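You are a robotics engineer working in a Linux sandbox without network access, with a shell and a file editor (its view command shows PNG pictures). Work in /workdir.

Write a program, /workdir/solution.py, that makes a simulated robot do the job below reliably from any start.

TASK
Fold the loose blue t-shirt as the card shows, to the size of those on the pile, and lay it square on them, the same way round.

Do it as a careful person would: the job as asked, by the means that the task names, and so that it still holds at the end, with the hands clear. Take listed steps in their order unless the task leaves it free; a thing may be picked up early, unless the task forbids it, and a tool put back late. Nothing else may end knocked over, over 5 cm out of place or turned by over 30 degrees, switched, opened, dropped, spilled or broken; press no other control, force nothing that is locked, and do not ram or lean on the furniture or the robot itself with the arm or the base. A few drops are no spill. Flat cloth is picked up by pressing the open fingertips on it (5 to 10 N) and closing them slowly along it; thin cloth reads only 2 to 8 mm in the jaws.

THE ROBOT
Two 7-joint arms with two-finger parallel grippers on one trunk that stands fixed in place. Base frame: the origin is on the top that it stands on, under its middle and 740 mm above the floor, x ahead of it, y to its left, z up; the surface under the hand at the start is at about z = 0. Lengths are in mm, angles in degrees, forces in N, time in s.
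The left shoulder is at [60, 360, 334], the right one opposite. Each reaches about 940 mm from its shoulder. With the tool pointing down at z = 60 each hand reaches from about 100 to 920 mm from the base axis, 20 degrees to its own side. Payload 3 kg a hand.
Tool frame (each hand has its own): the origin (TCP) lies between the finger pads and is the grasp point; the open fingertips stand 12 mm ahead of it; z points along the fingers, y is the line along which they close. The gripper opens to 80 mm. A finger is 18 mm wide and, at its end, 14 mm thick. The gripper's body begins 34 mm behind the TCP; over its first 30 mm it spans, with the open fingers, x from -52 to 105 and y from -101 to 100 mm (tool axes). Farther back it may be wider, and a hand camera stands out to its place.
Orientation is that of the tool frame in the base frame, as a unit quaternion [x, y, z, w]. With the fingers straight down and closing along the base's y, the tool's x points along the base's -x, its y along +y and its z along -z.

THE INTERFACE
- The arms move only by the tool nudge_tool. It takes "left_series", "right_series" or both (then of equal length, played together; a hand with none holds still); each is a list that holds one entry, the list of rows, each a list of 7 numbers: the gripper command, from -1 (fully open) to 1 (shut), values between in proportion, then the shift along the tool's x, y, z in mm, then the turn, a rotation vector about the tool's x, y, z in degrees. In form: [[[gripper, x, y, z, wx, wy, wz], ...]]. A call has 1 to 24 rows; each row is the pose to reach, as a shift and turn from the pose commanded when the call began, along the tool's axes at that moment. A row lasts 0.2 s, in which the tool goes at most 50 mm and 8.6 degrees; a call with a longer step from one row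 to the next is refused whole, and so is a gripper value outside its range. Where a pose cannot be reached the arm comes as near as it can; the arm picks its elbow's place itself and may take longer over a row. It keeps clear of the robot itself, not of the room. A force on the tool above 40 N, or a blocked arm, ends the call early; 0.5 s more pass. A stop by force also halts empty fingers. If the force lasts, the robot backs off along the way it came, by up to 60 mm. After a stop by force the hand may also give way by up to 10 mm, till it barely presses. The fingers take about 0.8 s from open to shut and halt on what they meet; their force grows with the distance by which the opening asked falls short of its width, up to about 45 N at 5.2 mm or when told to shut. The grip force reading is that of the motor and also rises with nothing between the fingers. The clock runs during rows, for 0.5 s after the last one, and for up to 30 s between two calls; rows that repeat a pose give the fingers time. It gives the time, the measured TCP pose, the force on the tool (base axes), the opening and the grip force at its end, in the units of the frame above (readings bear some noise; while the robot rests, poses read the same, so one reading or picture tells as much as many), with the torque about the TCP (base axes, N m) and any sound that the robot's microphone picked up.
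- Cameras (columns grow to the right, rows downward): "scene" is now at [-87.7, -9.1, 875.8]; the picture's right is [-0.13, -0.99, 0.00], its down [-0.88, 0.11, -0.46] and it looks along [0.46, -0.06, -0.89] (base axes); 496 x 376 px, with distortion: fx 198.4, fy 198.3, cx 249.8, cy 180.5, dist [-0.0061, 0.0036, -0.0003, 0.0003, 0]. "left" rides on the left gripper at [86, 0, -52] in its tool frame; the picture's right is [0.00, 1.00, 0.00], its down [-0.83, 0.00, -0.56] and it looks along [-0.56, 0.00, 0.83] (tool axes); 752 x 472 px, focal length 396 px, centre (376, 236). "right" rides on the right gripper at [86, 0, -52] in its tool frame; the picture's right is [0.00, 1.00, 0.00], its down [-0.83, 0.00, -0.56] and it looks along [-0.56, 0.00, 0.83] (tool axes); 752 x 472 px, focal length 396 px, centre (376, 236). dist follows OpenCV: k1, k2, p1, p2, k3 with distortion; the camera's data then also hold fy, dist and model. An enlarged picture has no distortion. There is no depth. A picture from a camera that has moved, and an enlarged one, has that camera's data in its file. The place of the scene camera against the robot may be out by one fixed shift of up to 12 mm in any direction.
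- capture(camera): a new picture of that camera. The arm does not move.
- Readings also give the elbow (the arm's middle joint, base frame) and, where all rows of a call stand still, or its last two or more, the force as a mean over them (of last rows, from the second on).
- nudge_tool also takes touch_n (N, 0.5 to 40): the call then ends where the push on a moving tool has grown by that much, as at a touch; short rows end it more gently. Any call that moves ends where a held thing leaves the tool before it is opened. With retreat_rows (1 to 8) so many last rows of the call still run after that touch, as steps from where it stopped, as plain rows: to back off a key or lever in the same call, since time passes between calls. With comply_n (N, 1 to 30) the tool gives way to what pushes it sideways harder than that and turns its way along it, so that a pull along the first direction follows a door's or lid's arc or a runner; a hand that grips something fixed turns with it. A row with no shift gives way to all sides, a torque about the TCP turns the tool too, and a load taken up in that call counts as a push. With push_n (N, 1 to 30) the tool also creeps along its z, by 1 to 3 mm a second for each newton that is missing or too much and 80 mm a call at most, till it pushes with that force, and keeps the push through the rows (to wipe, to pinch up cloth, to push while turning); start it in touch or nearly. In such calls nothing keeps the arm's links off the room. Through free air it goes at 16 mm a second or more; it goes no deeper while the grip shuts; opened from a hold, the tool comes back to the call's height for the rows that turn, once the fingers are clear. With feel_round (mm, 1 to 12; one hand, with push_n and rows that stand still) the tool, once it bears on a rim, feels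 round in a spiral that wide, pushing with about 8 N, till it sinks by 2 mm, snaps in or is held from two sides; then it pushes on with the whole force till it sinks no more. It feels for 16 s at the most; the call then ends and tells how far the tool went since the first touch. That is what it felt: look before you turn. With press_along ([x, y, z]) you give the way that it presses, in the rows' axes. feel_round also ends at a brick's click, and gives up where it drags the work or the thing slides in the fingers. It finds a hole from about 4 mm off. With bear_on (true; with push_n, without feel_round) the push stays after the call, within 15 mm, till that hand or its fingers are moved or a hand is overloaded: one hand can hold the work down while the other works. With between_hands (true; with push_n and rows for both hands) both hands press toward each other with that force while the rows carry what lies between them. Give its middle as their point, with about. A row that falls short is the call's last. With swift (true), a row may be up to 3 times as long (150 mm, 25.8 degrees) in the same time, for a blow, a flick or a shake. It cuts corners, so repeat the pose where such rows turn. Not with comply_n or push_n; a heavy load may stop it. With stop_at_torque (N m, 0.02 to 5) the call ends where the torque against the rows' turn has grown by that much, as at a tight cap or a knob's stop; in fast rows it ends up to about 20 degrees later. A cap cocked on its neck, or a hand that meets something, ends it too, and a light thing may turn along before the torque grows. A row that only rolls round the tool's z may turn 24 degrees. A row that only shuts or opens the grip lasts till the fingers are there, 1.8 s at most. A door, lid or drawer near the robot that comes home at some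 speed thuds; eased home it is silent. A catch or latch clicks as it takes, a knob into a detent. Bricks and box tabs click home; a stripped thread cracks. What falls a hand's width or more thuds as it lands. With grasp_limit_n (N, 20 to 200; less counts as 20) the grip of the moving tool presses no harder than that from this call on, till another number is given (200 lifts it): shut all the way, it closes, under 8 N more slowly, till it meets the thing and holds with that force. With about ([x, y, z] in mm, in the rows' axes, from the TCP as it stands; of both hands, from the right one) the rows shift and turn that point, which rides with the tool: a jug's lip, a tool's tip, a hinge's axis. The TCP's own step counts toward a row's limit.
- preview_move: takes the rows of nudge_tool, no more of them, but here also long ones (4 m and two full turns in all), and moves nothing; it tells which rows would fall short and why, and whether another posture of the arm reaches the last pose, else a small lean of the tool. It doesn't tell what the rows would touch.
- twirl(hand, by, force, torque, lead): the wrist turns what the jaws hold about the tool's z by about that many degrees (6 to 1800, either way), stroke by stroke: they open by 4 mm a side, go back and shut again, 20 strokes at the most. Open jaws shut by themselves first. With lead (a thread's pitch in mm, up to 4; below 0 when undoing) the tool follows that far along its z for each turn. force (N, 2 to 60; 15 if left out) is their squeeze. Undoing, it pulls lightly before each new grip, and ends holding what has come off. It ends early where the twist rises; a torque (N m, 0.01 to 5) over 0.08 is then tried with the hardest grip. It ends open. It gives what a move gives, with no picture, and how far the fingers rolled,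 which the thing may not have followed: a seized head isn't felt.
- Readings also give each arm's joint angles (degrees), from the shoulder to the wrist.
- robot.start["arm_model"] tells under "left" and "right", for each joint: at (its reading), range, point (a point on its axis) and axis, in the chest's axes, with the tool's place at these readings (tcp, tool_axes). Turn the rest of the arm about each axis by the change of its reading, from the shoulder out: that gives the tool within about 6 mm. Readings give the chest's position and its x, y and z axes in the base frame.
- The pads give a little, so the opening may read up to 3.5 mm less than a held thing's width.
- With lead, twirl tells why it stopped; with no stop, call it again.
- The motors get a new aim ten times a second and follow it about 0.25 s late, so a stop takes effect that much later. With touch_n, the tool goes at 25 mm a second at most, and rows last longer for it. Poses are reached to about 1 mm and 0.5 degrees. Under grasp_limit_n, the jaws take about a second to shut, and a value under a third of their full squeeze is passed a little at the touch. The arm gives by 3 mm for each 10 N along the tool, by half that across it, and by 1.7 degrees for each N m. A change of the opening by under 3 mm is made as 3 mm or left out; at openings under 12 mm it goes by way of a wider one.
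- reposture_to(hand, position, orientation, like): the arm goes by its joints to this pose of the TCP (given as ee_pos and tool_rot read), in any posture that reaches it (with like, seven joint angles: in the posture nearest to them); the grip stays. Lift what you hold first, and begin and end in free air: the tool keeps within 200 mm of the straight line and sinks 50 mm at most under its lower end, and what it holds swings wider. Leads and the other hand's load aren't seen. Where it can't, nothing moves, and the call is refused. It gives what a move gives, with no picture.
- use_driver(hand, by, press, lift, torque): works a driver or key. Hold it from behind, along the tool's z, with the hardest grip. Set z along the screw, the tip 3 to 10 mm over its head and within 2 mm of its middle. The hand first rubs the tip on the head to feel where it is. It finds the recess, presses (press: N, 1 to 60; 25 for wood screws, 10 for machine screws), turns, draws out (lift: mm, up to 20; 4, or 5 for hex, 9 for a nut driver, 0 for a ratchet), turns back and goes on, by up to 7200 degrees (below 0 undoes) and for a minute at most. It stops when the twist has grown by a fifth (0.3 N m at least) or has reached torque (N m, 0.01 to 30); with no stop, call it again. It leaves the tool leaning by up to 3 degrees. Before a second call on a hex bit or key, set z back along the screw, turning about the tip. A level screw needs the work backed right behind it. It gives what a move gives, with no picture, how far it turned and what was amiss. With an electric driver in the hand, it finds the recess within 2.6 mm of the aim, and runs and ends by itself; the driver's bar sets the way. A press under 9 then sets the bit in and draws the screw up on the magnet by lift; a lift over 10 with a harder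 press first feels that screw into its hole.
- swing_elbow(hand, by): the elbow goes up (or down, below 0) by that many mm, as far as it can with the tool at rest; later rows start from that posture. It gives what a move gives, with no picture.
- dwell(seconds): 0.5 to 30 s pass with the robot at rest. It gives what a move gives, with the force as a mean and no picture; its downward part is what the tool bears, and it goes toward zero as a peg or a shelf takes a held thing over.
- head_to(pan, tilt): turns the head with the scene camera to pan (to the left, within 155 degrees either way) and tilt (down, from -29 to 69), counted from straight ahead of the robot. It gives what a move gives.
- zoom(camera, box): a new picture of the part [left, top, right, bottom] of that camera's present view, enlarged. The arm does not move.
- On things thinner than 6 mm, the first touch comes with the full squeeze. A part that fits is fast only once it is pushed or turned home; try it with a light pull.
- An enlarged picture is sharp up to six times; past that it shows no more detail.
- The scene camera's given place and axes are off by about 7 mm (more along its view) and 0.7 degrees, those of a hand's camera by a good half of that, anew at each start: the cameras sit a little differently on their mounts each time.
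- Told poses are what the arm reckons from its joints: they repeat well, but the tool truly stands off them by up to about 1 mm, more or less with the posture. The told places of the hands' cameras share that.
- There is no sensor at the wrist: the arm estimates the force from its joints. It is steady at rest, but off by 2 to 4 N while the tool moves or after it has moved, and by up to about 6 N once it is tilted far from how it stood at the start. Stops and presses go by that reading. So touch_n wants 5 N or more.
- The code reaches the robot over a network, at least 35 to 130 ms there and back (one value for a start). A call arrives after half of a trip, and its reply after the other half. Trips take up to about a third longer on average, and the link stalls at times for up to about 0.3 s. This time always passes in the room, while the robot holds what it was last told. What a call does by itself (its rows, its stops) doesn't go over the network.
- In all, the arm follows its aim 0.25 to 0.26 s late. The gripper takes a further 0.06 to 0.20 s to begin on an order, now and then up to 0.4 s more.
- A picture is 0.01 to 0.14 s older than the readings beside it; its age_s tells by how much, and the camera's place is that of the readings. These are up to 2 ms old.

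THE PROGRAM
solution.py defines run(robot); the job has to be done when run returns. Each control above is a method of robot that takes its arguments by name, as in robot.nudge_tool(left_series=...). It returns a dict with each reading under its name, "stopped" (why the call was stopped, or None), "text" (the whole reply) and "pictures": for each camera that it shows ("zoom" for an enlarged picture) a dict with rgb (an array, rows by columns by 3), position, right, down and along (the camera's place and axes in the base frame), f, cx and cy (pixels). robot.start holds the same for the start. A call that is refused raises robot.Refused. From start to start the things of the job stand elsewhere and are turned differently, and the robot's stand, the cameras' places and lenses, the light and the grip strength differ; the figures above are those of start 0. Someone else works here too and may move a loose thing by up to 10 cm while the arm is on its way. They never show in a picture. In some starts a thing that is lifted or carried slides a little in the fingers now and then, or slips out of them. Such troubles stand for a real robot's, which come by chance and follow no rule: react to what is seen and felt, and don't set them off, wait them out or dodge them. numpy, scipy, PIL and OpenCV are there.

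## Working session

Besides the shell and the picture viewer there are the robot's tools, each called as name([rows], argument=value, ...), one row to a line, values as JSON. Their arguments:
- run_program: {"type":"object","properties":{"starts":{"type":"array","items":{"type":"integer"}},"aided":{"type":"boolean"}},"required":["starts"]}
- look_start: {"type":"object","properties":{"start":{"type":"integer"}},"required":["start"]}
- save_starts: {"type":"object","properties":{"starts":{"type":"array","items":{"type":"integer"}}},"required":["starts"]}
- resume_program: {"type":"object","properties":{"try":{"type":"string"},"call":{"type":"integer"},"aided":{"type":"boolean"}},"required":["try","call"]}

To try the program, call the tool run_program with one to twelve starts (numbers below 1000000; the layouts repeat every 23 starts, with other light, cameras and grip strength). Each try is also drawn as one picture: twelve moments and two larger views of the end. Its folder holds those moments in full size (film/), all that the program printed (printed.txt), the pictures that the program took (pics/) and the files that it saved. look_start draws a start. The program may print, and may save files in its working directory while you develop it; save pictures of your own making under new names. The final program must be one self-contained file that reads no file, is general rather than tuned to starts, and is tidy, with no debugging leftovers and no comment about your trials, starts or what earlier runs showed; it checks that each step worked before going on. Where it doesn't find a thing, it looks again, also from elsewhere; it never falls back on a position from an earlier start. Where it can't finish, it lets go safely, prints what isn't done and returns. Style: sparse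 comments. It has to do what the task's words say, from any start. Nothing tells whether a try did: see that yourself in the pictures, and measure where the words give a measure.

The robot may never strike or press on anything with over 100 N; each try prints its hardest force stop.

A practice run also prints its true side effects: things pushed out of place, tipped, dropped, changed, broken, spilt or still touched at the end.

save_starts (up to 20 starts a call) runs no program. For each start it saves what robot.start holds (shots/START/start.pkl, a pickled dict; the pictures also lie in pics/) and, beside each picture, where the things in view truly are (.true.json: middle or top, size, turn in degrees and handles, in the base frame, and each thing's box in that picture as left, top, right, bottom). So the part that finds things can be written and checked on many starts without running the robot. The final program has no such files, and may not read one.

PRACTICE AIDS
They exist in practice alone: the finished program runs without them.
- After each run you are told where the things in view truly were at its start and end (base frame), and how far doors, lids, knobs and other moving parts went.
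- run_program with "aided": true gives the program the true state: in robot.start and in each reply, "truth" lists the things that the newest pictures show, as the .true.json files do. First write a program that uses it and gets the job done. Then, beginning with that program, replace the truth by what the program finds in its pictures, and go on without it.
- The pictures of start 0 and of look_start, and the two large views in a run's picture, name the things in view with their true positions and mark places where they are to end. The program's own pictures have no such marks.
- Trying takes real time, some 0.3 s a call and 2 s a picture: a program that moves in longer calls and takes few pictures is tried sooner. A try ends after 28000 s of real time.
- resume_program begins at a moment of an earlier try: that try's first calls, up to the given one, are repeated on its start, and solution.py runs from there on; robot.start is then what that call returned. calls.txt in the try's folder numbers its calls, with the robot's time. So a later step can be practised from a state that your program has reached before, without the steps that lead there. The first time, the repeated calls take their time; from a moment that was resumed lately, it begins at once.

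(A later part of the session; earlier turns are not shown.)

View /workdir/tmp/m.png

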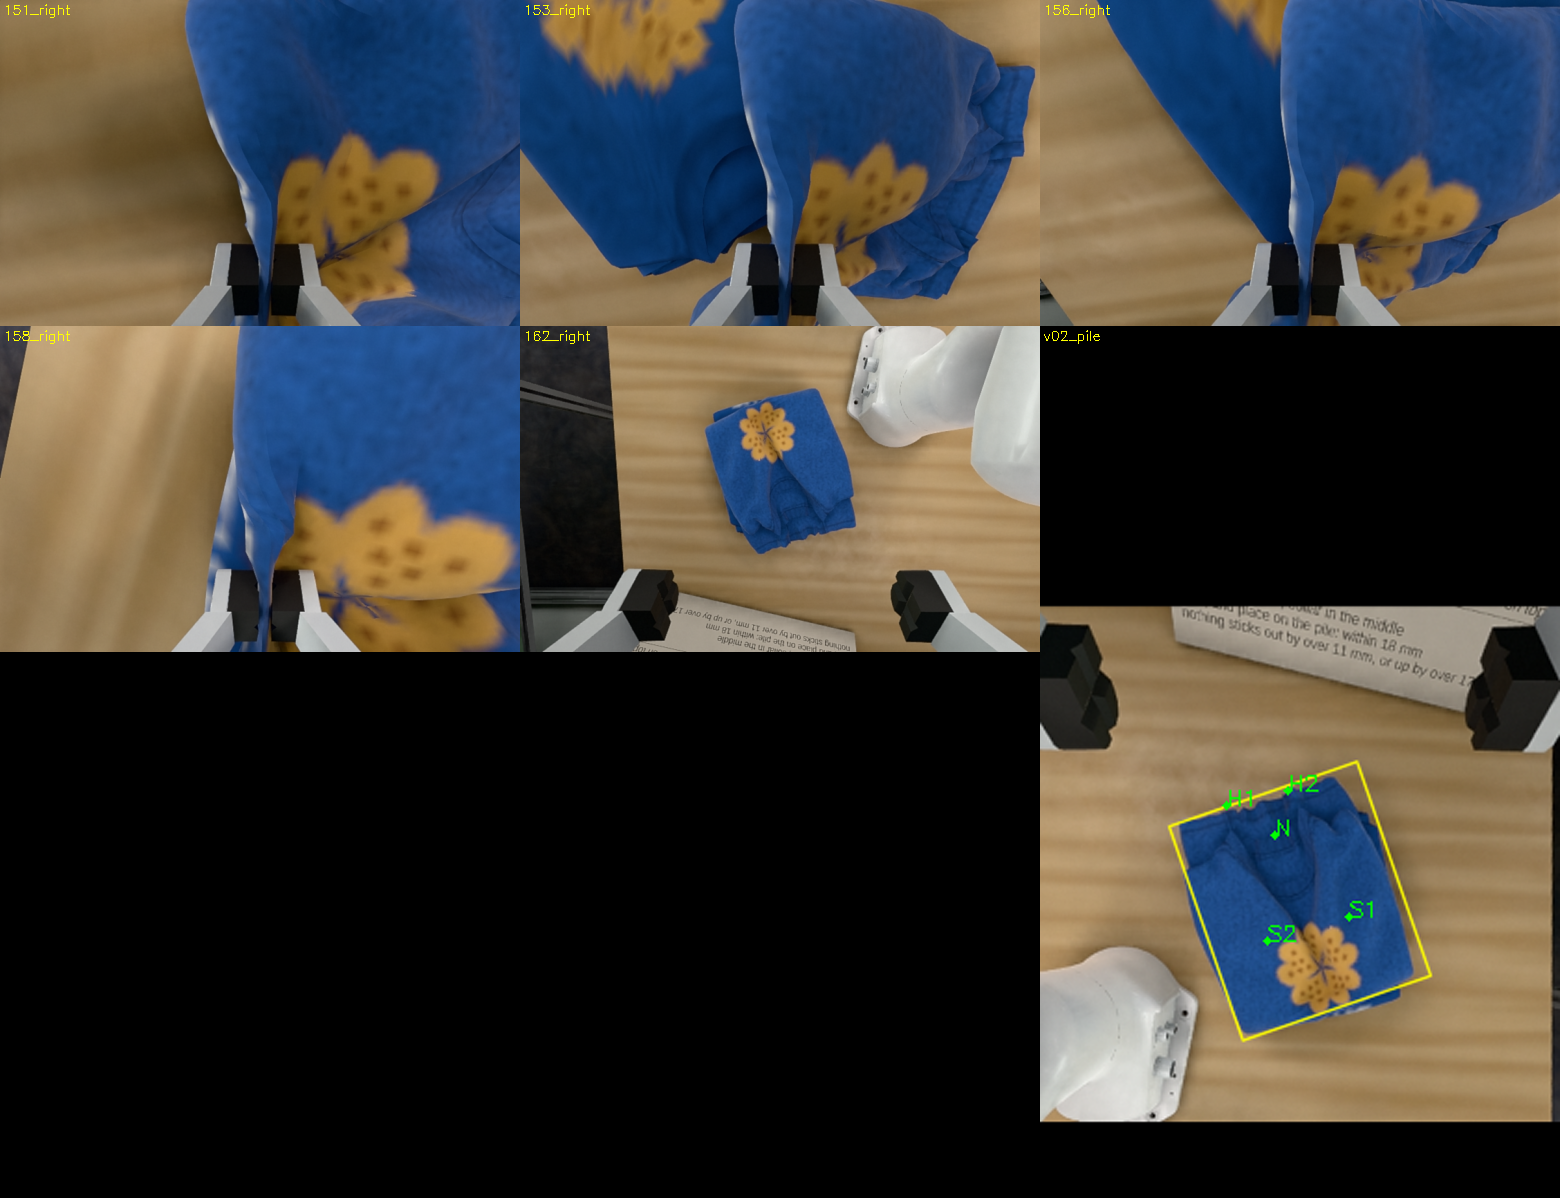

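```bash
cd /workdir && ls && ls dev && cat dev/mk.sh && cat dev/core.py
```

```text
__pycache__
dev
pics
runs
shots
solution.py
start0
tmp
core.py
dbg.py
e1.py
e10.py
e11.py
e12.py
e13.py
e14.py
e15.py
e16.py
e17.py
e18.py
e19.py
e2.py
e20.py
e21.py
e22.py
e23.py
e3.py
e4.py
e5.py
e6.py
e7.py
e8.py
e9.py
f1.py
f2.py
fit.py
job.py
lib0.py
lib1.py
mk.sh
mont.py
off.py
room.py
tow.py
#!/bin/bash
cd /workdir; cat dev/core.py dev/fit.py dev/room.py dev/dbg.py dev/job.py "$@" > solution.py; python -m py_compile solution.py && echo ok
import numpy as np
import cv2
from scipy import ndimage as ndi
from scipy.optimize import least_squares
from scipy.spatial.transform import Rotation as Rot

HANDS = ("left", "right")
FOOT = {"left": np.array([60.0, 360.0]), "right": np.array([60.0, -360.0])}
OPEN, SHUT = -1.0, 1.0
SWING = 6


def unit(v):
    return np.asarray(v, float) / max(np.linalg.norm(v), 1e-9)


def perp(u):
    return np.array([-u[1], u[0]])


def heading(v):
    return float(np.degrees(np.arctan2(v[1], v[0])))


def along(deg):
    return np.array([np.cos(np.radians(deg)), np.sin(np.radians(deg))])


def wrap(a, period=360.0):
    return (a + period / 2) % period - period / 2


def at(p, z):
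    return np.array([p[0], p[1], z], float)


def dist(a, b):
    return float(np.linalg.norm(np.asarray(a, float) - b))


def jaws(mm):
    return 1 - mm / 40.0


def ori(yaw=0.0, lean=0.0, roll=0.0):
    """Fingers down, closing across the heading yaw; their tips lean toward it and roll to its left."""
    return Rot.from_euler("ZYX", np.stack(np.broadcast_arrays(yaw, 180 - np.asarray(lean), -np.asarray(roll)), -1), degrees=True)


class Arms:
    def __init__(self, robot):
        self.robot = robot
        self.now = robot.start
        self.aim = {h: self.measured(h) for h in HANDS}
        self.grip = {h: float(np.clip(jaws(self.now[h + "_grip_width"]), -1, 1)) for h in HANDS}
        for h in HANDS:
            if self.width(h) < 25 and self.now[h + "_gripper_force"] > 2: self.grip[h] = SHUT  # DEV

    def measured(self, h):
        return np.array(self.now[h + "_ee_pos"], float), Rot.from_quat(self.now[h + "_tool_rot"])

    def pos(self, h):
        return self.aim[h][0].copy()

    def rot(self, h):
        return self.aim[h][1]

    def width(self, h):
        return self.now[h + "_grip_width"]

    def row(self, h, p, q, g):
        p0, back = self.aim[h][0], self.aim[h][1].inv()
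        return [float(v) for v in (g, *back.apply(p - p0), *(back * q).as_rotvec(degrees=True))]

    def play(self, poses, **options):
        """Runs rows of (place, turn, grip) for each hand; True if all were reached."""
        for first in range(0, len(next(iter(poses.values()))), 24):
            part = {h: rows[first:first + 24] for h, rows in poses.items()}
            series = {h + "_series": [[self.row(h, *r) for r in rows]] for h, rows in part.items()}
            self.now = self.robot.nudge_tool(**series, **options)
            reached = not self.now["stopped"]
            for h, rows in part.items():
                p, q, self.grip[h] = rows[-1]
                self.aim[h] = (p, q)
            trace(self, part, options)  # DEV
            for h in HANDS:
                p, q = self.measured(h)
                if dist(p, self.aim[h][0]) > 12 or (q.inv() * self.aim[h][1]).magnitude() > 0.1:
                    self.aim[h], reached = (p, q), reached and "push_n" in options
                elif self.now["stopped"] and "now the measured one" in self.now["stopped"]:
                    self.aim[h] = (p, q)
                elif h in part and ("push_n" in options or self.now["stopped"]):
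                    self.aim[h] = (p, self.aim[h][1])
            if not reached:
                return False
        return True

    def rows(self, ways, step=48.0, turn=8.3):
        """Rows through the waypoints (place, turn, grip) of each hand; None keeps a value."""
        paths = {}
        for h, way in ways.items():
            path = [(*self.aim[h], self.grip[h])]
            for w in ([way] if isinstance(way, tuple) else way):
                p, q, g = (old if new is None else new for old, new in zip(path[-1], (*w, None, None)))
                path.append((np.array(p, float), q, g))
            paths[h] = path
        out = {h: [] for h in paths}
        for i in range(1, max(map(len, paths.values()))):
            legs = {h: (path[min(i, len(path)) - 1], path[min(i, len(path) - 1)]) for h, path in paths.items()}
            turns = {h: (a[1].inv() * b[1]).as_rotvec(degrees=True) for h, (a, b) in legs.items()}
            n = max(max(dist(a[0], b[0]) / step, np.linalg.norm(turns[h]) / turn) for h, (a, b) in legs.items())
            n = max(1, int(np.ceil(n)))
            for h, (a, b) in legs.items():
                out[h] += [(a[0] + (b[0] - a[0]) * k / n, a[1] * Rot.from_rotvec(turns[h] * k / n, degrees=True), b[2])
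                           for k in range(1, n + 1)]
        return out

    def move(self, ways, step=48.0, rest=0, **options):
        return self.play({h: rows + rows[-1:] * rest for h, rows in self.rows(ways, step).items()}, **options)

    def glide(self, ways, step=48.0, **options):
        """A move averaged over one swing of the hanging shirt, which leaves it still."""
        out = {}
        for h, rows in self.rows(ways, step).items():
            rows = [(*self.aim[h], self.grip[h])] * (SWING - 1) + rows + rows[-1:] * (SWING - 1)
            spans = [rows[i:i + SWING] for i in range(len(rows) - SWING + 1)]
            out[h] = [(np.mean([r[0] for r in s], 0), Rot.concatenate([r[1] for r in s]).mean(), s[-1][2]) for s in spans]
        return self.play(out, **options)

    def reaches(self, ways):
        series = {h + "_series": [[self.row(h, p, q, self.grip[h]) for p, q in way]] for h, way in ways.items()}
        reply = self.robot.preview_move(**series)["text"]
        if "short" in reply: log("preview", reply[:230])  # DEV
        return "short" not in reply

    def reposture(self, h, p, q):
        side = -1 if h == "left" else 1
        like = [side * heading(np.asarray(p[:2]) - FOOT[h]), -15, 0, 130, 0, 65, 0]
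        self.now = self.robot.reposture_to(hand=h, position=[float(v) for v in p],
                                           orientation=[float(v) for v in q.as_quat()], like=like)
        self.aim[h] = (np.array(p, float), q) if dist(self.measured(h)[0], p) < 5 else self.measured(h)


# Top views are maps of the table: far side up, the robot's left on the left.
MAP_X, MAP_Y, CELL, MAP_SHAPE = 800.0, 700.0, 2.0, (470, 820)


def map_xy(rows, cols):
    return np.stack([MAP_X - np.asarray(rows) * CELL, MAP_Y - np.asarray(cols) * CELL], -1)


def map_px(p):
    p = np.asarray(p, float)
    return np.stack([MAP_Y - p[..., 1], MAP_X - p[..., 0]], -1) / CELL


MAP = map_xy(*np.indices(MAP_SHAPE))


def points(mask):
    return map_xy(*np.nonzero(mask))


def project(pic, p):
    d = np.asarray(p, float) - pic["position"]
    depth = np.maximum(d @ pic["along"], 1e-3)
    return np.stack([pic["f"] * (d @ pic["right"]) / depth + pic["cx"] - 0.5,
                     pic.get("fy", pic["f"]) * (d @ pic["down"]) / depth + pic["cy"] - 0.5], -1)


def top_view(pic, z=3.0, image=None):
    uv = project(pic, np.dstack([MAP, np.full(MAP_SHAPE, z)])).astype(np.float32)
    return cv2.remap(np.asarray(pic["rgb"]) if image is None else image, uv, None, cv2.INTER_LINEAR)


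def warmth(rgb):
    f = cv2.GaussianBlur(rgb.astype(np.float32), (0, 0), 0.7)
    return (f[..., 0] - f[..., 2]) / (f[..., 0] + f[..., 2] + 12)


def largest(mask):
    labels, n = ndi.label(mask)
    return labels == 1 + np.argmax(ndi.sum(mask, labels, range(1, n + 1))) if n else mask
```

```bash
cd /workdir && cat dev/fit.py dev/room.py dev/job.py dev/dbg.py
```

```text
# Half the outline of the flat shirt: (across, down from the collar tips), from the neck to the hem.
HALF = np.array([(0, 21), (32, 16), (58, 0), (85, 17), (162, 48), (239, 88), (266, 112),
                 (207, 203), (175, 198), (173, 472), (0, 472)], float)


def resample(line, step):
    s = np.r_[0, np.cumsum(np.linalg.norm(np.diff(line, axis=0), axis=1))]
    t = np.arange(step / 2, s[-1], step)
    return np.stack([np.interp(t, s, line[:, k]) for k in (0, 1)], 1)


def outline(half):
    """Points round a symmetric outline and their outward normals."""
    p = resample(half, 6.0)
    d = np.gradient(p, axis=0)
    n = np.stack([d[:, 1], -d[:, 0]], 1) / np.linalg.norm(d, axis=1, keepdims=True)
    return np.vstack([p, p * [-1, 1]]), np.vstack([n, n * [-1, 1]])


class Frame:
    """Where a garment lies: the middle of its collar end and the heading from there to the hem."""

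    def __init__(self, origin, down):
        self.origin, self.heading = np.array(origin, float), float(down)
        self.down = along(down)
        self.side = perp(self.down)
        self.axes = np.array([self.side, self.down])

    def table(self, p):
        return self.origin + np.asarray(p, float) @ self.axes

    def own(self, p):
        return (np.asarray(p, float)[..., :2] - self.origin) @ self.axes.T


class Shape:
    """A silhouette in the top view."""

    def __init__(self, mask):
        self.mask = mask
        self.points = points(mask)
        self.area = mask.sum() * CELL ** 2
        self.depth = ndi.gaussian_filter(ndi.distance_transform_edt(mask) - ndi.distance_transform_edt(~mask), 1) * CELL

    def inside(self, p):
        """How far within the edge points lie; below zero outside."""
        return ndi.map_coordinates(self.depth, np.moveaxis(map_px(np.atleast_2d(p))[..., ::-1], -1, 0), order=1, mode="nearest")

    def agreement(self, frame, model, slack=7.0):
        p, n = frame.table(model[0]), model[1] @ frame.axes
        facing = (self.inside(p - 4 * n) - self.inside(p + 4 * n)) / 8
        return np.exp(-(self.inside(p) / slack) ** 2 / 2) * np.clip((facing - 0.5) / 0.35, 0, 1)

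    def refine(self, frame, model, slacks=(14, 9, 6)):
        x = np.r_[frame.origin, frame.heading]
        for slack in slacks:
            w = np.sqrt(self.agreement(Frame(x[:2], x[2]), model, slack))
            x = least_squares(lambda v: np.r_[w * self.inside(Frame(v[:2], v[2]).table(model[0])), 0.05 * (v - x)],
                              x, x_scale=[1, 1, 0.3], max_nfev=8).x
        return Frame(x[:2], x[2])

    def fits(self, model, count=6):
        """The best places for a model outline, of which only a part may show."""
        shrink, reach = 3, 64
        field = cv2.resize(self.mask.astype(np.float32), None, fx=1 / shrink, fy=1 / shrink, interpolation=cv2.INTER_AREA)
        middle = model[0].mean(0)
        found = []
        for down in range(0, 360, 5):
            axes = Frame((0, 0), down).axes
            kernel = np.zeros((2 * reach + 1,) * 2, np.float32)
            for gap in (-12, -6, 6, 12):
                q = np.round(reach - (model[0] - middle + gap * model[1]) @ axes / (CELL * shrink)).astype(int)
                np.add.at(kernel, (q[:, 0], q[:, 1]), -np.sign(gap))
            score = cv2.filter2D(field, -1, kernel, borderType=cv2.BORDER_CONSTANT)
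            r, c = np.unravel_index(score.argmax(), score.shape)
            found.append((score.max(), Frame(map_xy(r * shrink + 1, c * shrink + 1) - middle @ axes, down)))
        peaks = [f for i, f in enumerate(found) if f[0] >= max(found[i - 1][0], found[(i + 1) % len(found)][0])]
        frames = [self.refine(f, model) for _, f in sorted(peaks, key=lambda f: -f[0])[:count]]
        return sorted(frames, key=lambda f: -self.agreement(f, model).sum())

    def shift(self, cloth, table, p, reach=60, size=75):
        """How far the silhouette has to be moved to agree with a closer look round p."""
        c, r = np.round(map_px(p)).astype(int)
        pad = reach + size
        seen = np.pad(cloth.astype(np.float32) - table, pad)[r + reach:r + pad + size + 1, c + reach:c + pad + size + 1]
        known = np.pad(np.tanh(self.depth / 4).astype(np.float32), pad, constant_values=-1)[r:r + 2 * pad + 1, c:c + 2 * pad + 1]
        moves = (np.moveaxis(np.indices((2 * reach + 1,) * 2), 0, -1) - reach) * CELL
        score = cv2.matchTemplate(known, seen, cv2.TM_CCORR) - 4 * np.linalg.norm(moves, axis=-1)
        return moves[np.unravel_index(score.argmax(), score.shape)]

    def edge(self, p, out, within=35.0):
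        """Where a line through p leaves the silhouette, or None."""
        line = p + np.arange(-within, within)[:, None] * unit(out)
        d = self.inside(line)
        leaves = np.nonzero((d[:-1] > 0) & (d[1:] <= 0))[0]
        return line[leaves[np.argmin(np.abs(leaves - within))]] + unit(out) / 2 if len(leaves) else None

    def tip(self, p, out, within=45.0):
        """The farthest point in a direction, near p, or None."""
        near = self.points[np.linalg.norm(self.points - p, axis=1) < within]
        if not len(near):
            return None
        k = near @ unit(out)
        return near[k > k.max() - 2.5].mean(0) + unit(out) * 2


SHIRT = outline(HALF)
TOP = tuple(a[(SHIRT[0][:, 1] < 70)] for a in SHIRT)


# Balls (x, y, z, radius in tool axes) that cover a hand, its camera and its wrist.
BALLS = np.array([(0, 72, -62, 32), (0, -72, -62, 32), (0, 26, -70, 38), (0, -26, -70, 38), (80, 0, -60, 28),
                  (-30, 0, -56, 24), (0, 0, -135, 50), (0, 0, -205, 58), (0, 0, -275, 58)], float)
RADII = np.r_[BALLS[:, 3], 64]


def skeleton(h, p, q):
    """The balls' middles for one or many turns of the hand; the last is the middle of the wrist."""
    m = q.as_matrix().reshape(-1, 3, 3)
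    balls = np.asarray(p, float) + BALLS[:, :3] @ m.transpose(0, 2, 1)
    z = m[:, :, 2]
    joint = p - 210 * z
    back = at(FOOT[h], 650) - joint
    back -= z * (back * z).sum(1, keepdims=True)
    wrist = joint + 88 * back / np.linalg.norm(back, axis=1, keepdims=True)
    return np.concatenate([balls, wrist[:, None]], 1)


def apart(poses):
    a, b = (skeleton(h, *poses[h][:2])[0] for h in HANDS)
    return float((np.linalg.norm(a[:, None] - b, axis=2) - RADII[:, None] - RADII).min())


class Room:
    def __init__(self, wall, card_x, card_y):
        self.wall, self.card_x, self.card_y = wall, card_x, card_y

    def margin(self, h, p, q):
        """The least of a hand's clearance and of what is left of the arm's reach."""
        s = skeleton(h, p, q)
        x, y, z = np.moveaxis(s, -1, 0)
        gaps = [self.wall + 15 * (z - RADII > 110) - x,
                np.maximum.reduce([y - self.card_y, self.card_x - x, z - 275]),
                np.hypot(x - np.clip(x, 0, np.where(z - RADII < 130, 40, 0)), y) - 38, z + 12]
        gaps += [np.maximum(np.hypot(x - fx, y - fy) - np.where(z - RADII < 60, 105, 85), z - 420) for fx, fy in FOOT.values()]
        reach = np.linalg.norm(s[:, -1] - at(FOOT[h], 334), axis=1)
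        return np.minimum.reduce([(np.minimum.reduce(gaps) - RADII).min(1), reach - 222, 700 - reach])

    def turn(self, h, spots, yaws, rolls=(0,)):
        """The plainest turn (yaw, lean, roll) that suits all spots, and its margin; yaws maps each to a cost."""
        out = heading(np.asarray(spots[0])[:2] - FOOT[h])
        options = np.array([(yaw, lean, roll, cost + abs(lean) + 1.5 * abs(roll) + 0.08 * abs(yaw - out))
                            for yaw, cost in yaws.items() for lean in range(-36, 37, 6) for roll in rolls])
        q = ori(*options[:, :3].T)
        margin = np.min([self.margin(h, p, q) for p in spots], 0)
        margin = np.minimum(margin, 2 * (150 - np.abs(options[:, 0] - out)))
        best = np.argmin(options[:, 3] + 4 * np.maximum(16 - margin, 0) + 30 * np.maximum(-margin, 0))
        return tuple(options[best, :3]), float(margin[best])


class Trouble(Exception):
    """A step did not work; the job looks again and goes on from what it sees."""


class Spot:
    """A place on the cloth's edge and the way out of the cloth there; a corner also has the way to its tip."""

    def __init__(self, p, out, tip=None, inset=12.0, opening=36.0, thick=2.4):
        self.p, self.out, self.inset, self.opening, self.thick = np.array(p, float), unit(out), inset, opening, thick
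        self.tip = None if tip is None else unit(tip)

    def middle(self):
        side = 0 if self.tip is None else 22 * (self.tip - self.out * (self.tip @ self.out))
        return self.p - self.inset * self.out - side

    def yaws(self, play=(0, 15, -15, 30, -30)):
        return {wrap(heading(self.out) + s + d): 1.2 * abs(d) for s in (90, -90) for d in play}


def blue(rgb):
    return ndi.binary_opening(warmth(rgb) < -0.25)


class Job:
    def __init__(self, robot):
        self.robot = robot
        self.arms = Arms(robot)
        self.room = Room(742, 290, -400)
        self.turns = {h: (0, 0, 0) for h in HANDS}
        self.skew = {h: 0.0 for h in HANDS}

    def go(self, ways, smooth=False, **options):
        """Moves each hand through its (place, turn, grip); a turn is (yaw, lean, roll)."""
        full = {}
        for h, way in ways.items():
            full[h] = []
            for p, turn, grip in ((*w, None, None)[:3] for w in ([way] if isinstance(way, tuple) else way)):
                self.turns[h] = self.turns[h] if turn is None else turn
                full[h].append((p, ori(*self.turns[h]), grip))
        if not (self.arms.glide if smooth else self.arms.move)(full, **options):
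            raise Trouble("a move fell short")

    def park(self):
        places = {"left": ([self.room.wall - 310, 70, 620], (0, -27, 0)), "right": ([380, -400, 420], (0, 0, 0))}
        ways = {}
        for h, side in zip(HANDS, (1, -1)):
            p, (goal, turn) = self.arms.pos(h), places[h]
            aside = [np.clip(p[0], 300, self.room.wall - 180), side * max(side * p[1], 130 if h == "left" else 230), max(p[2], 380)]
            ways[h] = [(at(p, max(p[2], 110)),), (aside, tuple(np.add(self.turns[h], turn) / 2), OPEN), (goal, turn)]
        self.go(ways)
        for h in HANDS:
            if abs(self.arms.now[h + "_joint angles"][2]) > 45:
                self.arms.reposture(h, places[h][0], ori(*places[h][1]))

    def look(self, tag="", model=SHIRT):
        self.park()
        self.robot.dwell(seconds=0.5)
        reply = self.robot.capture(camera="left")
        self.top = top_view(reply["pictures"]["left"])
        self.shape = Shape(ndi.binary_fill_holes(largest(blue(self.top) & (MAP[..., 1] > -380))))
        if model is not None:
            self.frame = self.shape.fits(model)[0]
        save(self.top, tag, t=shirt_truth(reply), lines=[] if model is None else [self.frame.table(np.vstack([model[0][:len(model[0]) // 2], model[0][len(model[0]) // 2:][::-1]]))])  # DEV

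    def take(self, spots, yaws=None, leans=None):
        """Pinches the cloth's edge at one spot for each hand, after a close look at it."""
        turns = {}
        for h, s in spots.items():
            turns[h], margin = self.room.turn(h, [at(s.middle(), 14), at(s.middle(), 100)], yaws[h] if yaws else s.yaws())
            if leans: turns[h] = (turns[h][0], leans, 0)
            log("  take", h, s.middle(), np.array(turns[h]), margin)  # DEV
        self.go({h: [(at(s.middle(), 240), turns[h], jaws(s.opening)), (at(s.middle(), 100),)] for h, s in spots.items()})
        rows = {}
        for h, s in spots.items():
            top = top_view(self.robot.capture(camera=h)["pictures"][h], s.thick)
            near = Shape(blue(top))
            shift = self.shape.shift(near.mask, warmth(top) > 0.12, s.p)
            p = near.edge(s.p + shift, s.out) if s.tip is None else near.tip(s.p + shift, s.tip, 30)
            log("  fine", h, shift, None if p is None else p - s.p)  # DEV
            if p is None:
                raise Trouble("the cloth is not where it was")
            s.p, s.slip = p, p - s.p
            yaw, lean, _ = turns[h]
            low = 12 * np.cos(np.radians(lean)) + 9 * abs(np.sin(np.radians(lean))) + s.thick - 1.6
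            steps = [(10, s.opening), (4, s.opening), (0, s.opening), (0, s.opening), (0, 0), (0, 0)]
            rows[h] = [(at(s.middle(), low + z), ori(*turns[h]), jaws(mm)) for z, mm in steps]
        self.go({h: (r[0][0] + [0, 0, 12], turns[h]) for h, r in rows.items()})
        self.arms.play(rows)
        log("  pinch", self.arms.now["t"], {h: (self.arms.now[h + "_ee_pos"], self.arms.width(h), self.arms.now[h + "_wrist_force"][2]) for h in spots})  # DEV
        self.holding(spots)

    def holding(self, hands):
        if not all(0.9 < self.arms.width(h) < 30 for h in hands):
            raise Trouble("the cloth is not in the fingers")

    def let_go(self, hands=HANDS, comb=(0, 0)):
        self.go({h: [(None, None, jaws(26)), (self.arms.pos(h) + at(comb, 2),), (self.arms.pos(h) + at(comb, 45),)] for h in hands})

    def carry(self, path, yaws, **options):
        """Moves the hands through places {hand: place}, each with the yaw given for it and the lean that it needs."""
        ways = {h: [] for h in yaws[0]}
        for places, yaw in zip(path, yaws):
            for h in ways:
                turn, margin = self.room.turn(h, [places[h]], {yaw[h]: 0})
                if margin < 5: log("  tight", h, places[h], np.array(turn), margin)  # DEV
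                ways[h].append((places[h], turn))
        self.go(ways, **options)
        self.holding(ways)
import time, builtins, pickle
T0 = time.time()
def log(*a):
    with open("log.txt", "a") as f: builtins.print(*[np.round(x, 1).tolist() if isinstance(x, np.ndarray) else (round(float(x), 2) if isinstance(x, (float, np.floating)) else x) for x in a], file=f)
def trace(s, part, options):
    r = s.now
    with open("trace.txt", "a") as f:
        f.write(f"{r['t']} w{time.time()-T0:.0f} n{len(next(iter(part.values())))} {options} " + " | ".join(f"{h[0]} {r[h+'_ee_pos']} e{np.round(s.measured(h)[0]-s.aim[h][0],1).tolist()} q{[round(v) for v in r[h+'_joint angles']]} w{r[h+'_grip_width']} g{r[h+'_gripper_force']} F{r[h+'_wrist_force']}" for h in part) + "\n")
    if r["stopped"] and "as much as was asked" not in r["stopped"]: log(r["t"], "STOP", r["stopped"][:120])
    for h in part:
        if dist(s.measured(h)[0], s.aim[h][0]) > 8 and not options: log(r["t"], "SHORT", h, s.measured(h)[0], "aim", s.aim[h][0], r[h + "_joint angles"], r["text"].split("t: ")[0][:200])
def shirt_truth(r):
    for t in (r.get("truth") or []):
        if t["name"] == "blue t-shirt": return t
_n = [0]
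def save(top, tag, marks=(), t=None, lines=(), crop=(50, 560)):
    im = top[:, :, ::-1].copy()
    for l in lines: cv2.polylines(im, [np.round(map_px(l) * 16).astype(np.int32)], True, (0, 255, 255), 1, cv2.LINE_AA, 4)
    for p in marks: cv2.circle(im, tuple(int(round(v)) for v in map_px(p)), 3, (0, 0, 255), -1)
    if t:
        log("   truth", [[int(v) for v in p] for p in t["own_corners"] + [t["neck"]]], "open", t["lies_open"], "top", t["top_z"])
        for p, s in zip(t["own_corners"] + [t["neck"]], ["H1", "H2", "S1", "S2", "N"]):
            q = tuple(int(round(v)) for v in map_px(p)); cv2.circle(im, q, 2, (0, 255, 0), -1); cv2.putText(im, s, q, 0, 0.4, (0, 255, 0), 1)
    _n[0] += 1
    cv2.imwrite(f"v{_n[0]:02d}_{tag}.png", im[:400 if crop[1] < 600 else None, crop[0]:crop[1]])
def which(robot):
    xs = [549.7,572.2,484.4,509.5,484.8,549.0,551.6,556.5,534.3,576.9,522.3,636.5,558.0,601.2,601.6,549.6,524.6,514.8,551.5,569.3,607.2,554.9,516.5]
    return int(np.argmin(np.abs(np.array(xs) - robot.start["left_ee_pos"][0])))
```

```bash
cd /workdir && cat dev/f1.py dev/f2.py dev/tow.py dev/e17.py dev/e23.py
```

```text
def gfold(p, goal, z1, slope=0.8):
    d = dist(p, goal); top = 16 + slope * d / 2
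    return [at(p + (goal - p) * 0.25, 16 + slope * d / 4), at((p + goal) / 2, top), at(p + (goal - p) * 0.75, (top + z1) / 2), at(goal, z1)]
def side_fold(j, f, h, marks, W, z1):
    a = j.arms; other = HANDS[1 - HANDS.index(h)]
    sg = np.sign(f.side[1]) * (1 if h == "left" else -1); m = np.array([sg, 1])
    sp = {h: Spot(marks[sg][0], f.side * sg, ([0.95, 0.1] * m) @ f.axes, inset=14), other: Spot(marks[sg][1], f.side * sg, m @ f.axes, inset=10)}
    goal = {}
    for k, s in sp.items():
        v, u = f.own(s.middle()); goal[k] = f.table([2 * W * sg - v, u])
    j.take(sp, {k: {wrap(f.heading + 180): 0} for k in sp})
    P = {k: gfold(a.pos(k)[:2], goal[k] + sp[k].slip, z1) for k in sp}
    j.carry([{k: P[k][i] for k in sp} for i in range(4)], [{k: j.turns[k][0] for k in sp}] * 4, step=30)
    j.let_go()
def hem_fold(j, f, L, short):
    a = j.arms; sp = {}
    for h in HANDS:
        sg = np.sign(f.side[1]) * (1 if h == "left" else -1)
        sp[h] = Spot(j.shape.edge(f.table([sg * 80, L]), f.down), f.down, inset=12, opening=38, thick=6)
    goal = {h: f.table([f.own(s.middle())[0], short]) for h, s in sp.items()}
    y0 = {h: wrap(f.heading + 180 + d) for h, d in zip(HANDS, (-90, 90))}
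    j.take(sp, {h: {y0[h]: 0} for h in HANDS})
    P = {k: gfold(a.pos(k)[:2], goal[k] + sp[k].slip, 32) for k in sp}
    tw = {"left": 45, "right": -45}
    j.carry([{k: P[k][i] for k in sp} for i in range(4)], [{k: y0[k] + tw[k] * t for k in sp} for t in (0, 0, 0.5, 1)], step=30)
    j.let_go()
def box(j, f, tag):
    own = f.own(j.shape.points); lo, hi = np.percentile(own, [0.3, 99.7], axis=0); log(tag, lo, hi, hi - lo); return lo, hi
def peek(j, tag, box=(150, 90, 330, 260)):
    r = j.robot.zoom(camera="scene", box=list(box)); cv2.imwrite(f"z_{tag}.png", r["pictures"]["zoom"]["rgb"][:, :, ::-1])
def pile_look(j, c, e, tag, z=80):
    j.go({"right": [(at(j.arms.pos("right"), 300),), (at(c + [20, 0], 450), (0, -27, 0), OPEN)]}); j.robot.dwell(seconds=0.5)
    r = j.robot.capture(camera="right"); n = perp(e)
    save(top_view(r["pictures"]["right"], z), tag, t=shirt_truth(r), crop=(500, 780), lines=[np.array([c + a * 122 * e + b * 107 * n for a, b in ((1, 1), (1, -1), (-1, -1), (-1, 1))])])
def pair(c, z, span, down=0.0):
    e = perp(along(down)) * span / 2
    return {"left": at(np.add(c, e), z), "right": at(np.subtract(c, e), z)}
def flip(j, f):
    a = j.arms; lo, hi = box(j, f, "package"); mid = (lo[0] + hi[0]) / 2; sp = {}
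    for h in HANDS:
        sg = np.sign(f.side[1]) * (1 if h == "left" else -1)
        sp[h] = Spot(j.shape.edge(f.table([mid + sg * 76, hi[1]]), f.down), f.down, inset=10, opening=44, thick=12)
    hd = wrap(f.heading + 180); off = {"left": -90, "right": 90}
    j.take(sp, {h: {hd + off[h]: 0} for h in HANDS})
    span = dist(a.pos("left"), a.pos("right")) + 2; c = (a.pos("left") + a.pos("right"))[:2] / 2; D = hi[1] - lo[1] - 10
    def carry(steps, **k): j.carry([pair(c, z, span, d) for c, z, d in steps], [{h: d + off[h] for h in HANDS} for c, z, d in steps], smooth=True, **k)
    carry([(c - f.down * 30, 90, hd), (c - f.down * 90, D + 10, hd), (c - f.down * 60, D + 45, hd), ((380, 40), D + 45, -45), ((330, 70), D + 45, -90)])
    peek(j, "hang")
    carry([((330, 70), D + 12, -90), ((330, 20), D - 15, -90), ((330, 70 - D + 70), 95, -90), ((330, 70 - D - 25), 26, -90)], step=35)
    j.let_go()
def both(j, steps, span, off, lean, **k):
    """steps: (centre, z, heading, twist)"""
    ways = {h: [(pair(c, z, span, d)[h], (d + sg * (off + tw), lean, 0)) for c, z, d, tw in steps] for h, sg in zip(HANDS, (-1, 1))}
    for i in range(len(steps)):
        P = {h: (ways[h][i][0], ori(*ways[h][i][1])) for h in HANDS}; m = [round(j.room.margin(h, *P[h])[0]) for h in HANDS] + [round(apart(P))]
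        if min(m) < 8: log("  tight", i, m)
    j.go(ways, **k); j.holding(HANDS)
def corners(j, f, u, half, thick, inset, opening=38):
    sp = {}
    for h in HANDS:
        sg = np.sign(f.side[1]) * (1 if h == "left" else -1); out = unit(np.array([sg, 1]) @ f.axes)
        sp[h] = Spot(j.shape.tip(f.table([sg * half, u]), out), out, out, inset=inset, opening=opening, thick=thick)
    return sp
def hem_fold(j, f, L, short):
    a = j.arms; sp = corners(j, f, L, 102, 5, 19, 40)
    hd = wrap(f.heading + 180)
    j.take(sp, {"left": {hd - 135: 0}, "right": {hd + 135: 0}}, 24)
    span = dist(a.pos("left"), a.pos("right")); log("span", span); span += 14; c = (a.pos("left") + a.pos("right"))[:2] / 2; up = -f.down
    def carry(steps, **k): both(j, [(c + up * s, z, hd, tw) for s, z, tw in steps], span, 135, 24, **k)
    drag = max(0, f.origin[0] + 12 - (j.room.wall - 100)); log("drag", drag)
    half = L / 2
    carry([(20, 50, -10), (-5, 50 + drag * 1.5, -30), (half - drag - 10, 200, -45)], step=30)
    tips = []
    for h in HANDS:
        r = j.robot.capture(camera=h); top = top_view(r["pictures"][h]); sh = Shape(largest(blue(top)))
        near = sh.points[np.abs((sh.points - c) @ f.side) < 90]; tips.append(np.percentile((near - c) @ up, 99.9))
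    log("collar at", tips, "expected", L - 12 - drag)
    end = np.mean(tips) - short
    carry([((half - drag - 10 + end) / 2 + 8, 116, -70), (end, 28, -90)], step=30)
    j.let_go(comb=up * 22)
    return Frame(c + up * np.mean(tips), f.heading)
def flip(j, f, apex):
    a = j.arms; lo, hi = box(j, f, "package"); mid = (lo[0] + hi[0]) / 2; sp = {}
    for h in HANDS:
        sg = np.sign(f.side[1]) * (1 if h == "left" else -1)
        sp[h] = Spot(j.shape.edge(f.table([mid + sg * 84, hi[1]]), f.down), f.down, inset=12, opening=44, thick=8)
    hd = wrap(f.heading + 180)
    j.take(sp, {"left": {hd - 90: 0}, "right": {hd + 90: 0}}, 12)
    span = dist(a.pos("left"), a.pos("right")) + 2; c = (a.pos("left") + a.pos("right"))[:2] / 2; D = hi[1] - lo[1] + apex
    def carry(steps, **k): both(j, [(c, z, d, 0) for c, z, d in steps], span, 90, 12, **k)
    carry([(c + f.down * 10, 60, hd), ((330, 60), 100, -15), ((270, 100), 150, -10)])
    steps = [((270, 110), D - 30, 0), ((300, 110), D, 0), ((345, 110), D - 10, 0), ((420, 110), 150, 0), ((480, 110), 80, 0)]
    carry(steps); peek(j, "laid")
    steps = [(np.array([350, 50]) + 60 * along(90 - t) + 130 * along(-t), 70, -t) for t in range(15, 91, 15)] + [((410, -130), 26, -90)]
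    carry(steps, step=35)
    j.let_go()
def collar_fold(j, f, L, apex):
    a = j.arms; sp = {}
    for h in HANDS:
        sg = np.sign(f.side[1]) * (1 if h == "left" else -1); out = unit(np.array([sg, -1]) @ f.axes)
        sp[h] = Spot(j.shape.tip(f.table([sg * 102, 22]), unit(np.array([sg, -0.6]) @ f.axes), 30), out, np.array([sg, -0.6]) @ f.axes, inset=17, opening=40, thick=5)
        sp[h].middle = (lambda s: lambda: s.p - s.inset * s.out)(sp[h])
    hd = wrap(f.heading + 180)
    j.take(sp, {"left": {hd - 45: 0}, "right": {hd + 45: 0}}, 30)
    span = dist(a.pos("left"), a.pos("right")); log("span", span); span += 2; c = (a.pos("left") + a.pos("right"))[:2] / 2
    def carry(steps, **k): both(j, [(c + f.down * s, z, hd, tw) for s, z, tw in steps], span, 45, 26, **k)
    S = L - 2 * 34 - 12
    carry([(S / 4, 16 + apex / 2, 22), (S / 2, apex, 45)], step=45)
    for h in HANDS: j.robot.capture(camera=h)
    carry([(S * 0.75, 25 + apex / 2, 68), (S, 32, 90)], step=45)
    j.let_go(comb=f.down * 15)


def box_gap(frame, half, p):
    """Distance of points from a rectangle round the frame's origin; below zero inside."""
    d = np.abs(frame.own(p)) - half
    return np.linalg.norm(np.maximum(d, 0), axis=-1) + np.minimum(d.max(-1), 0)


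def tow_path(start, first, goal, last, card, wall, n=36):
    """Places and headings for the point that the towed shirt turns about, like a trailer's axle."""
    def course(x):
        turns = np.r_[first, x[:-1], last]
        steps = along((turns[1:] + turns[:-1]) / 2).T * x[-1] / n
        return start + np.vstack([(0, 0), np.cumsum(steps, 0)]), turns

    def cost(x):
        axle, turns = course(x)
        ahead = along(turns).T
        left = ahead @ [[0, 1], [-1, 0]]
        rim = np.concatenate([axle + a * ahead + b * left for a in (-55, 20, 95) for b in (-108, 108)])
        hand = axle + HITCH * ahead
        gaps = np.r_[np.linalg.norm(rim - FOOT["right"], axis=1) - 105, box_gap(card, CARD, rim) - 22,
                     np.linalg.norm(hand - FOOT["right"], axis=1) - 215, wall - 125 - hand[:, 0]]
        bend = np.diff(turns) / np.sqrt(x[-1] / n)
        return np.r_[bend * np.linspace(1, 1.6, n), 0.12 * np.minimum(gaps, 0), 3 * (axle[-1] - goal), np.sqrt(0.02 * x[-1])]

    guess = np.r_[np.interp(np.linspace(0, 1, n + 1), [0, 0.25, 0.75, 1], [first, -100, -100, last])[1:-1], 1.25 * dist(start, goal)]
    return course(least_squares(cost, guess, x_scale=np.r_[np.ones(n - 1), 5], max_nfev=60).x)


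HITCH = 115.0
CARD = np.array([210.0, 97.0])
def run(robot):
    j = Job(robot); j.turns["left"] = (0, -27, 0); j.look("B")
    f = j.shape.refine(j.frame, TOP)
    marks = {sg: (j.shape.tip(f.table([sg * 260, 112]), np.array([sg * 0.95, 0.1]) @ f.axes, 60), j.shape.tip(f.table([sg * 170, 470]), np.array([sg, 1]) @ f.axes, 60)) for sg in (1, -1)}
    hem = (marks[1][1] + marks[-1][1]) / 2
    f = Frame(f.origin, heading(hem - f.origin)); L = dist(hem, f.origin)
    side_fold(j, f, "left", marks, 112, 22); j.look("left", None); box(j, f, "left")
    side_fold(j, f, "right", marks, 112, 28); j.look("right", None); lo, hi = box(j, f, "strip")
    f = Frame(f.table([(lo[0] + hi[0]) / 2, lo[1]]), f.heading); L = hi[1] - lo[1]
    hem_fold(j, f, L, 45); j.look("hem", None); box(j, f, "package"); log(f.origin, f.heading)
def tow(j, f, pile, top, card, H0=75, H1=80, lean0=-12):
    a = j.arms; lo, hi = box(j, f, "package")
    s = Spot(j.shape.edge(f.table([(lo[0] + hi[0]) / 2, hi[1]]), f.down), f.down, inset=12, opening=44, thick=5)
    j.go({"left": ([480, 400, 500], (0, 0, 0))})
    j.take({"right": s}, {"right": {f.heading + 90: 0}}, lean0)
    p = a.pos("right")[:2]
    axle, turns = tow_path(p - 140 * f.down, f.heading, pile.table([0, 60]), pile.heading - 180, card, j.room.wall)
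    hand = axle + HITCH * along(turns).T
    z = np.interp(box_gap(pile, [107, 122], hand), [60, 170], [top + H1, H0])
    way = []
    for q, t, h in zip(hand, turns, z):
        r = dist(q, FOOT["right"]); way.append((at(q, h), (t + 90, min(lean0, np.interp(r, [215, 330], [-30, -12])), 0)))
    way[0] = (at(p - 8 * f.down, 45), way[0][1])
    way += [(at(pile.table([0, -85]), top + 50), way[-1][1]), (at(pile.table([0, -108]), top + 24), way[-1][1])]
    log("margins", [round(j.room.margin("right", q, ori(*t))[0]) for q, t in way][::3])
    for part in (way[:14], way[14:28], way[28:33], way[33:]):
        j.go({"right": part}, step=35); j.robot.capture(camera="right")
    j.let_go(["right"], comb=-pile.down * 10)
def run(robot):
    j = Job(robot); a = j.arms; j.turns["left"] = (0, -20, 0); j.look("a", None)
    pile = Frame((181, -579), 19)
    tow(j, Frame((200, -10), -1), pile, 62, Frame((490, -654), -4))
    pile_look(j, pile.origin, pile.down, "pile")
```

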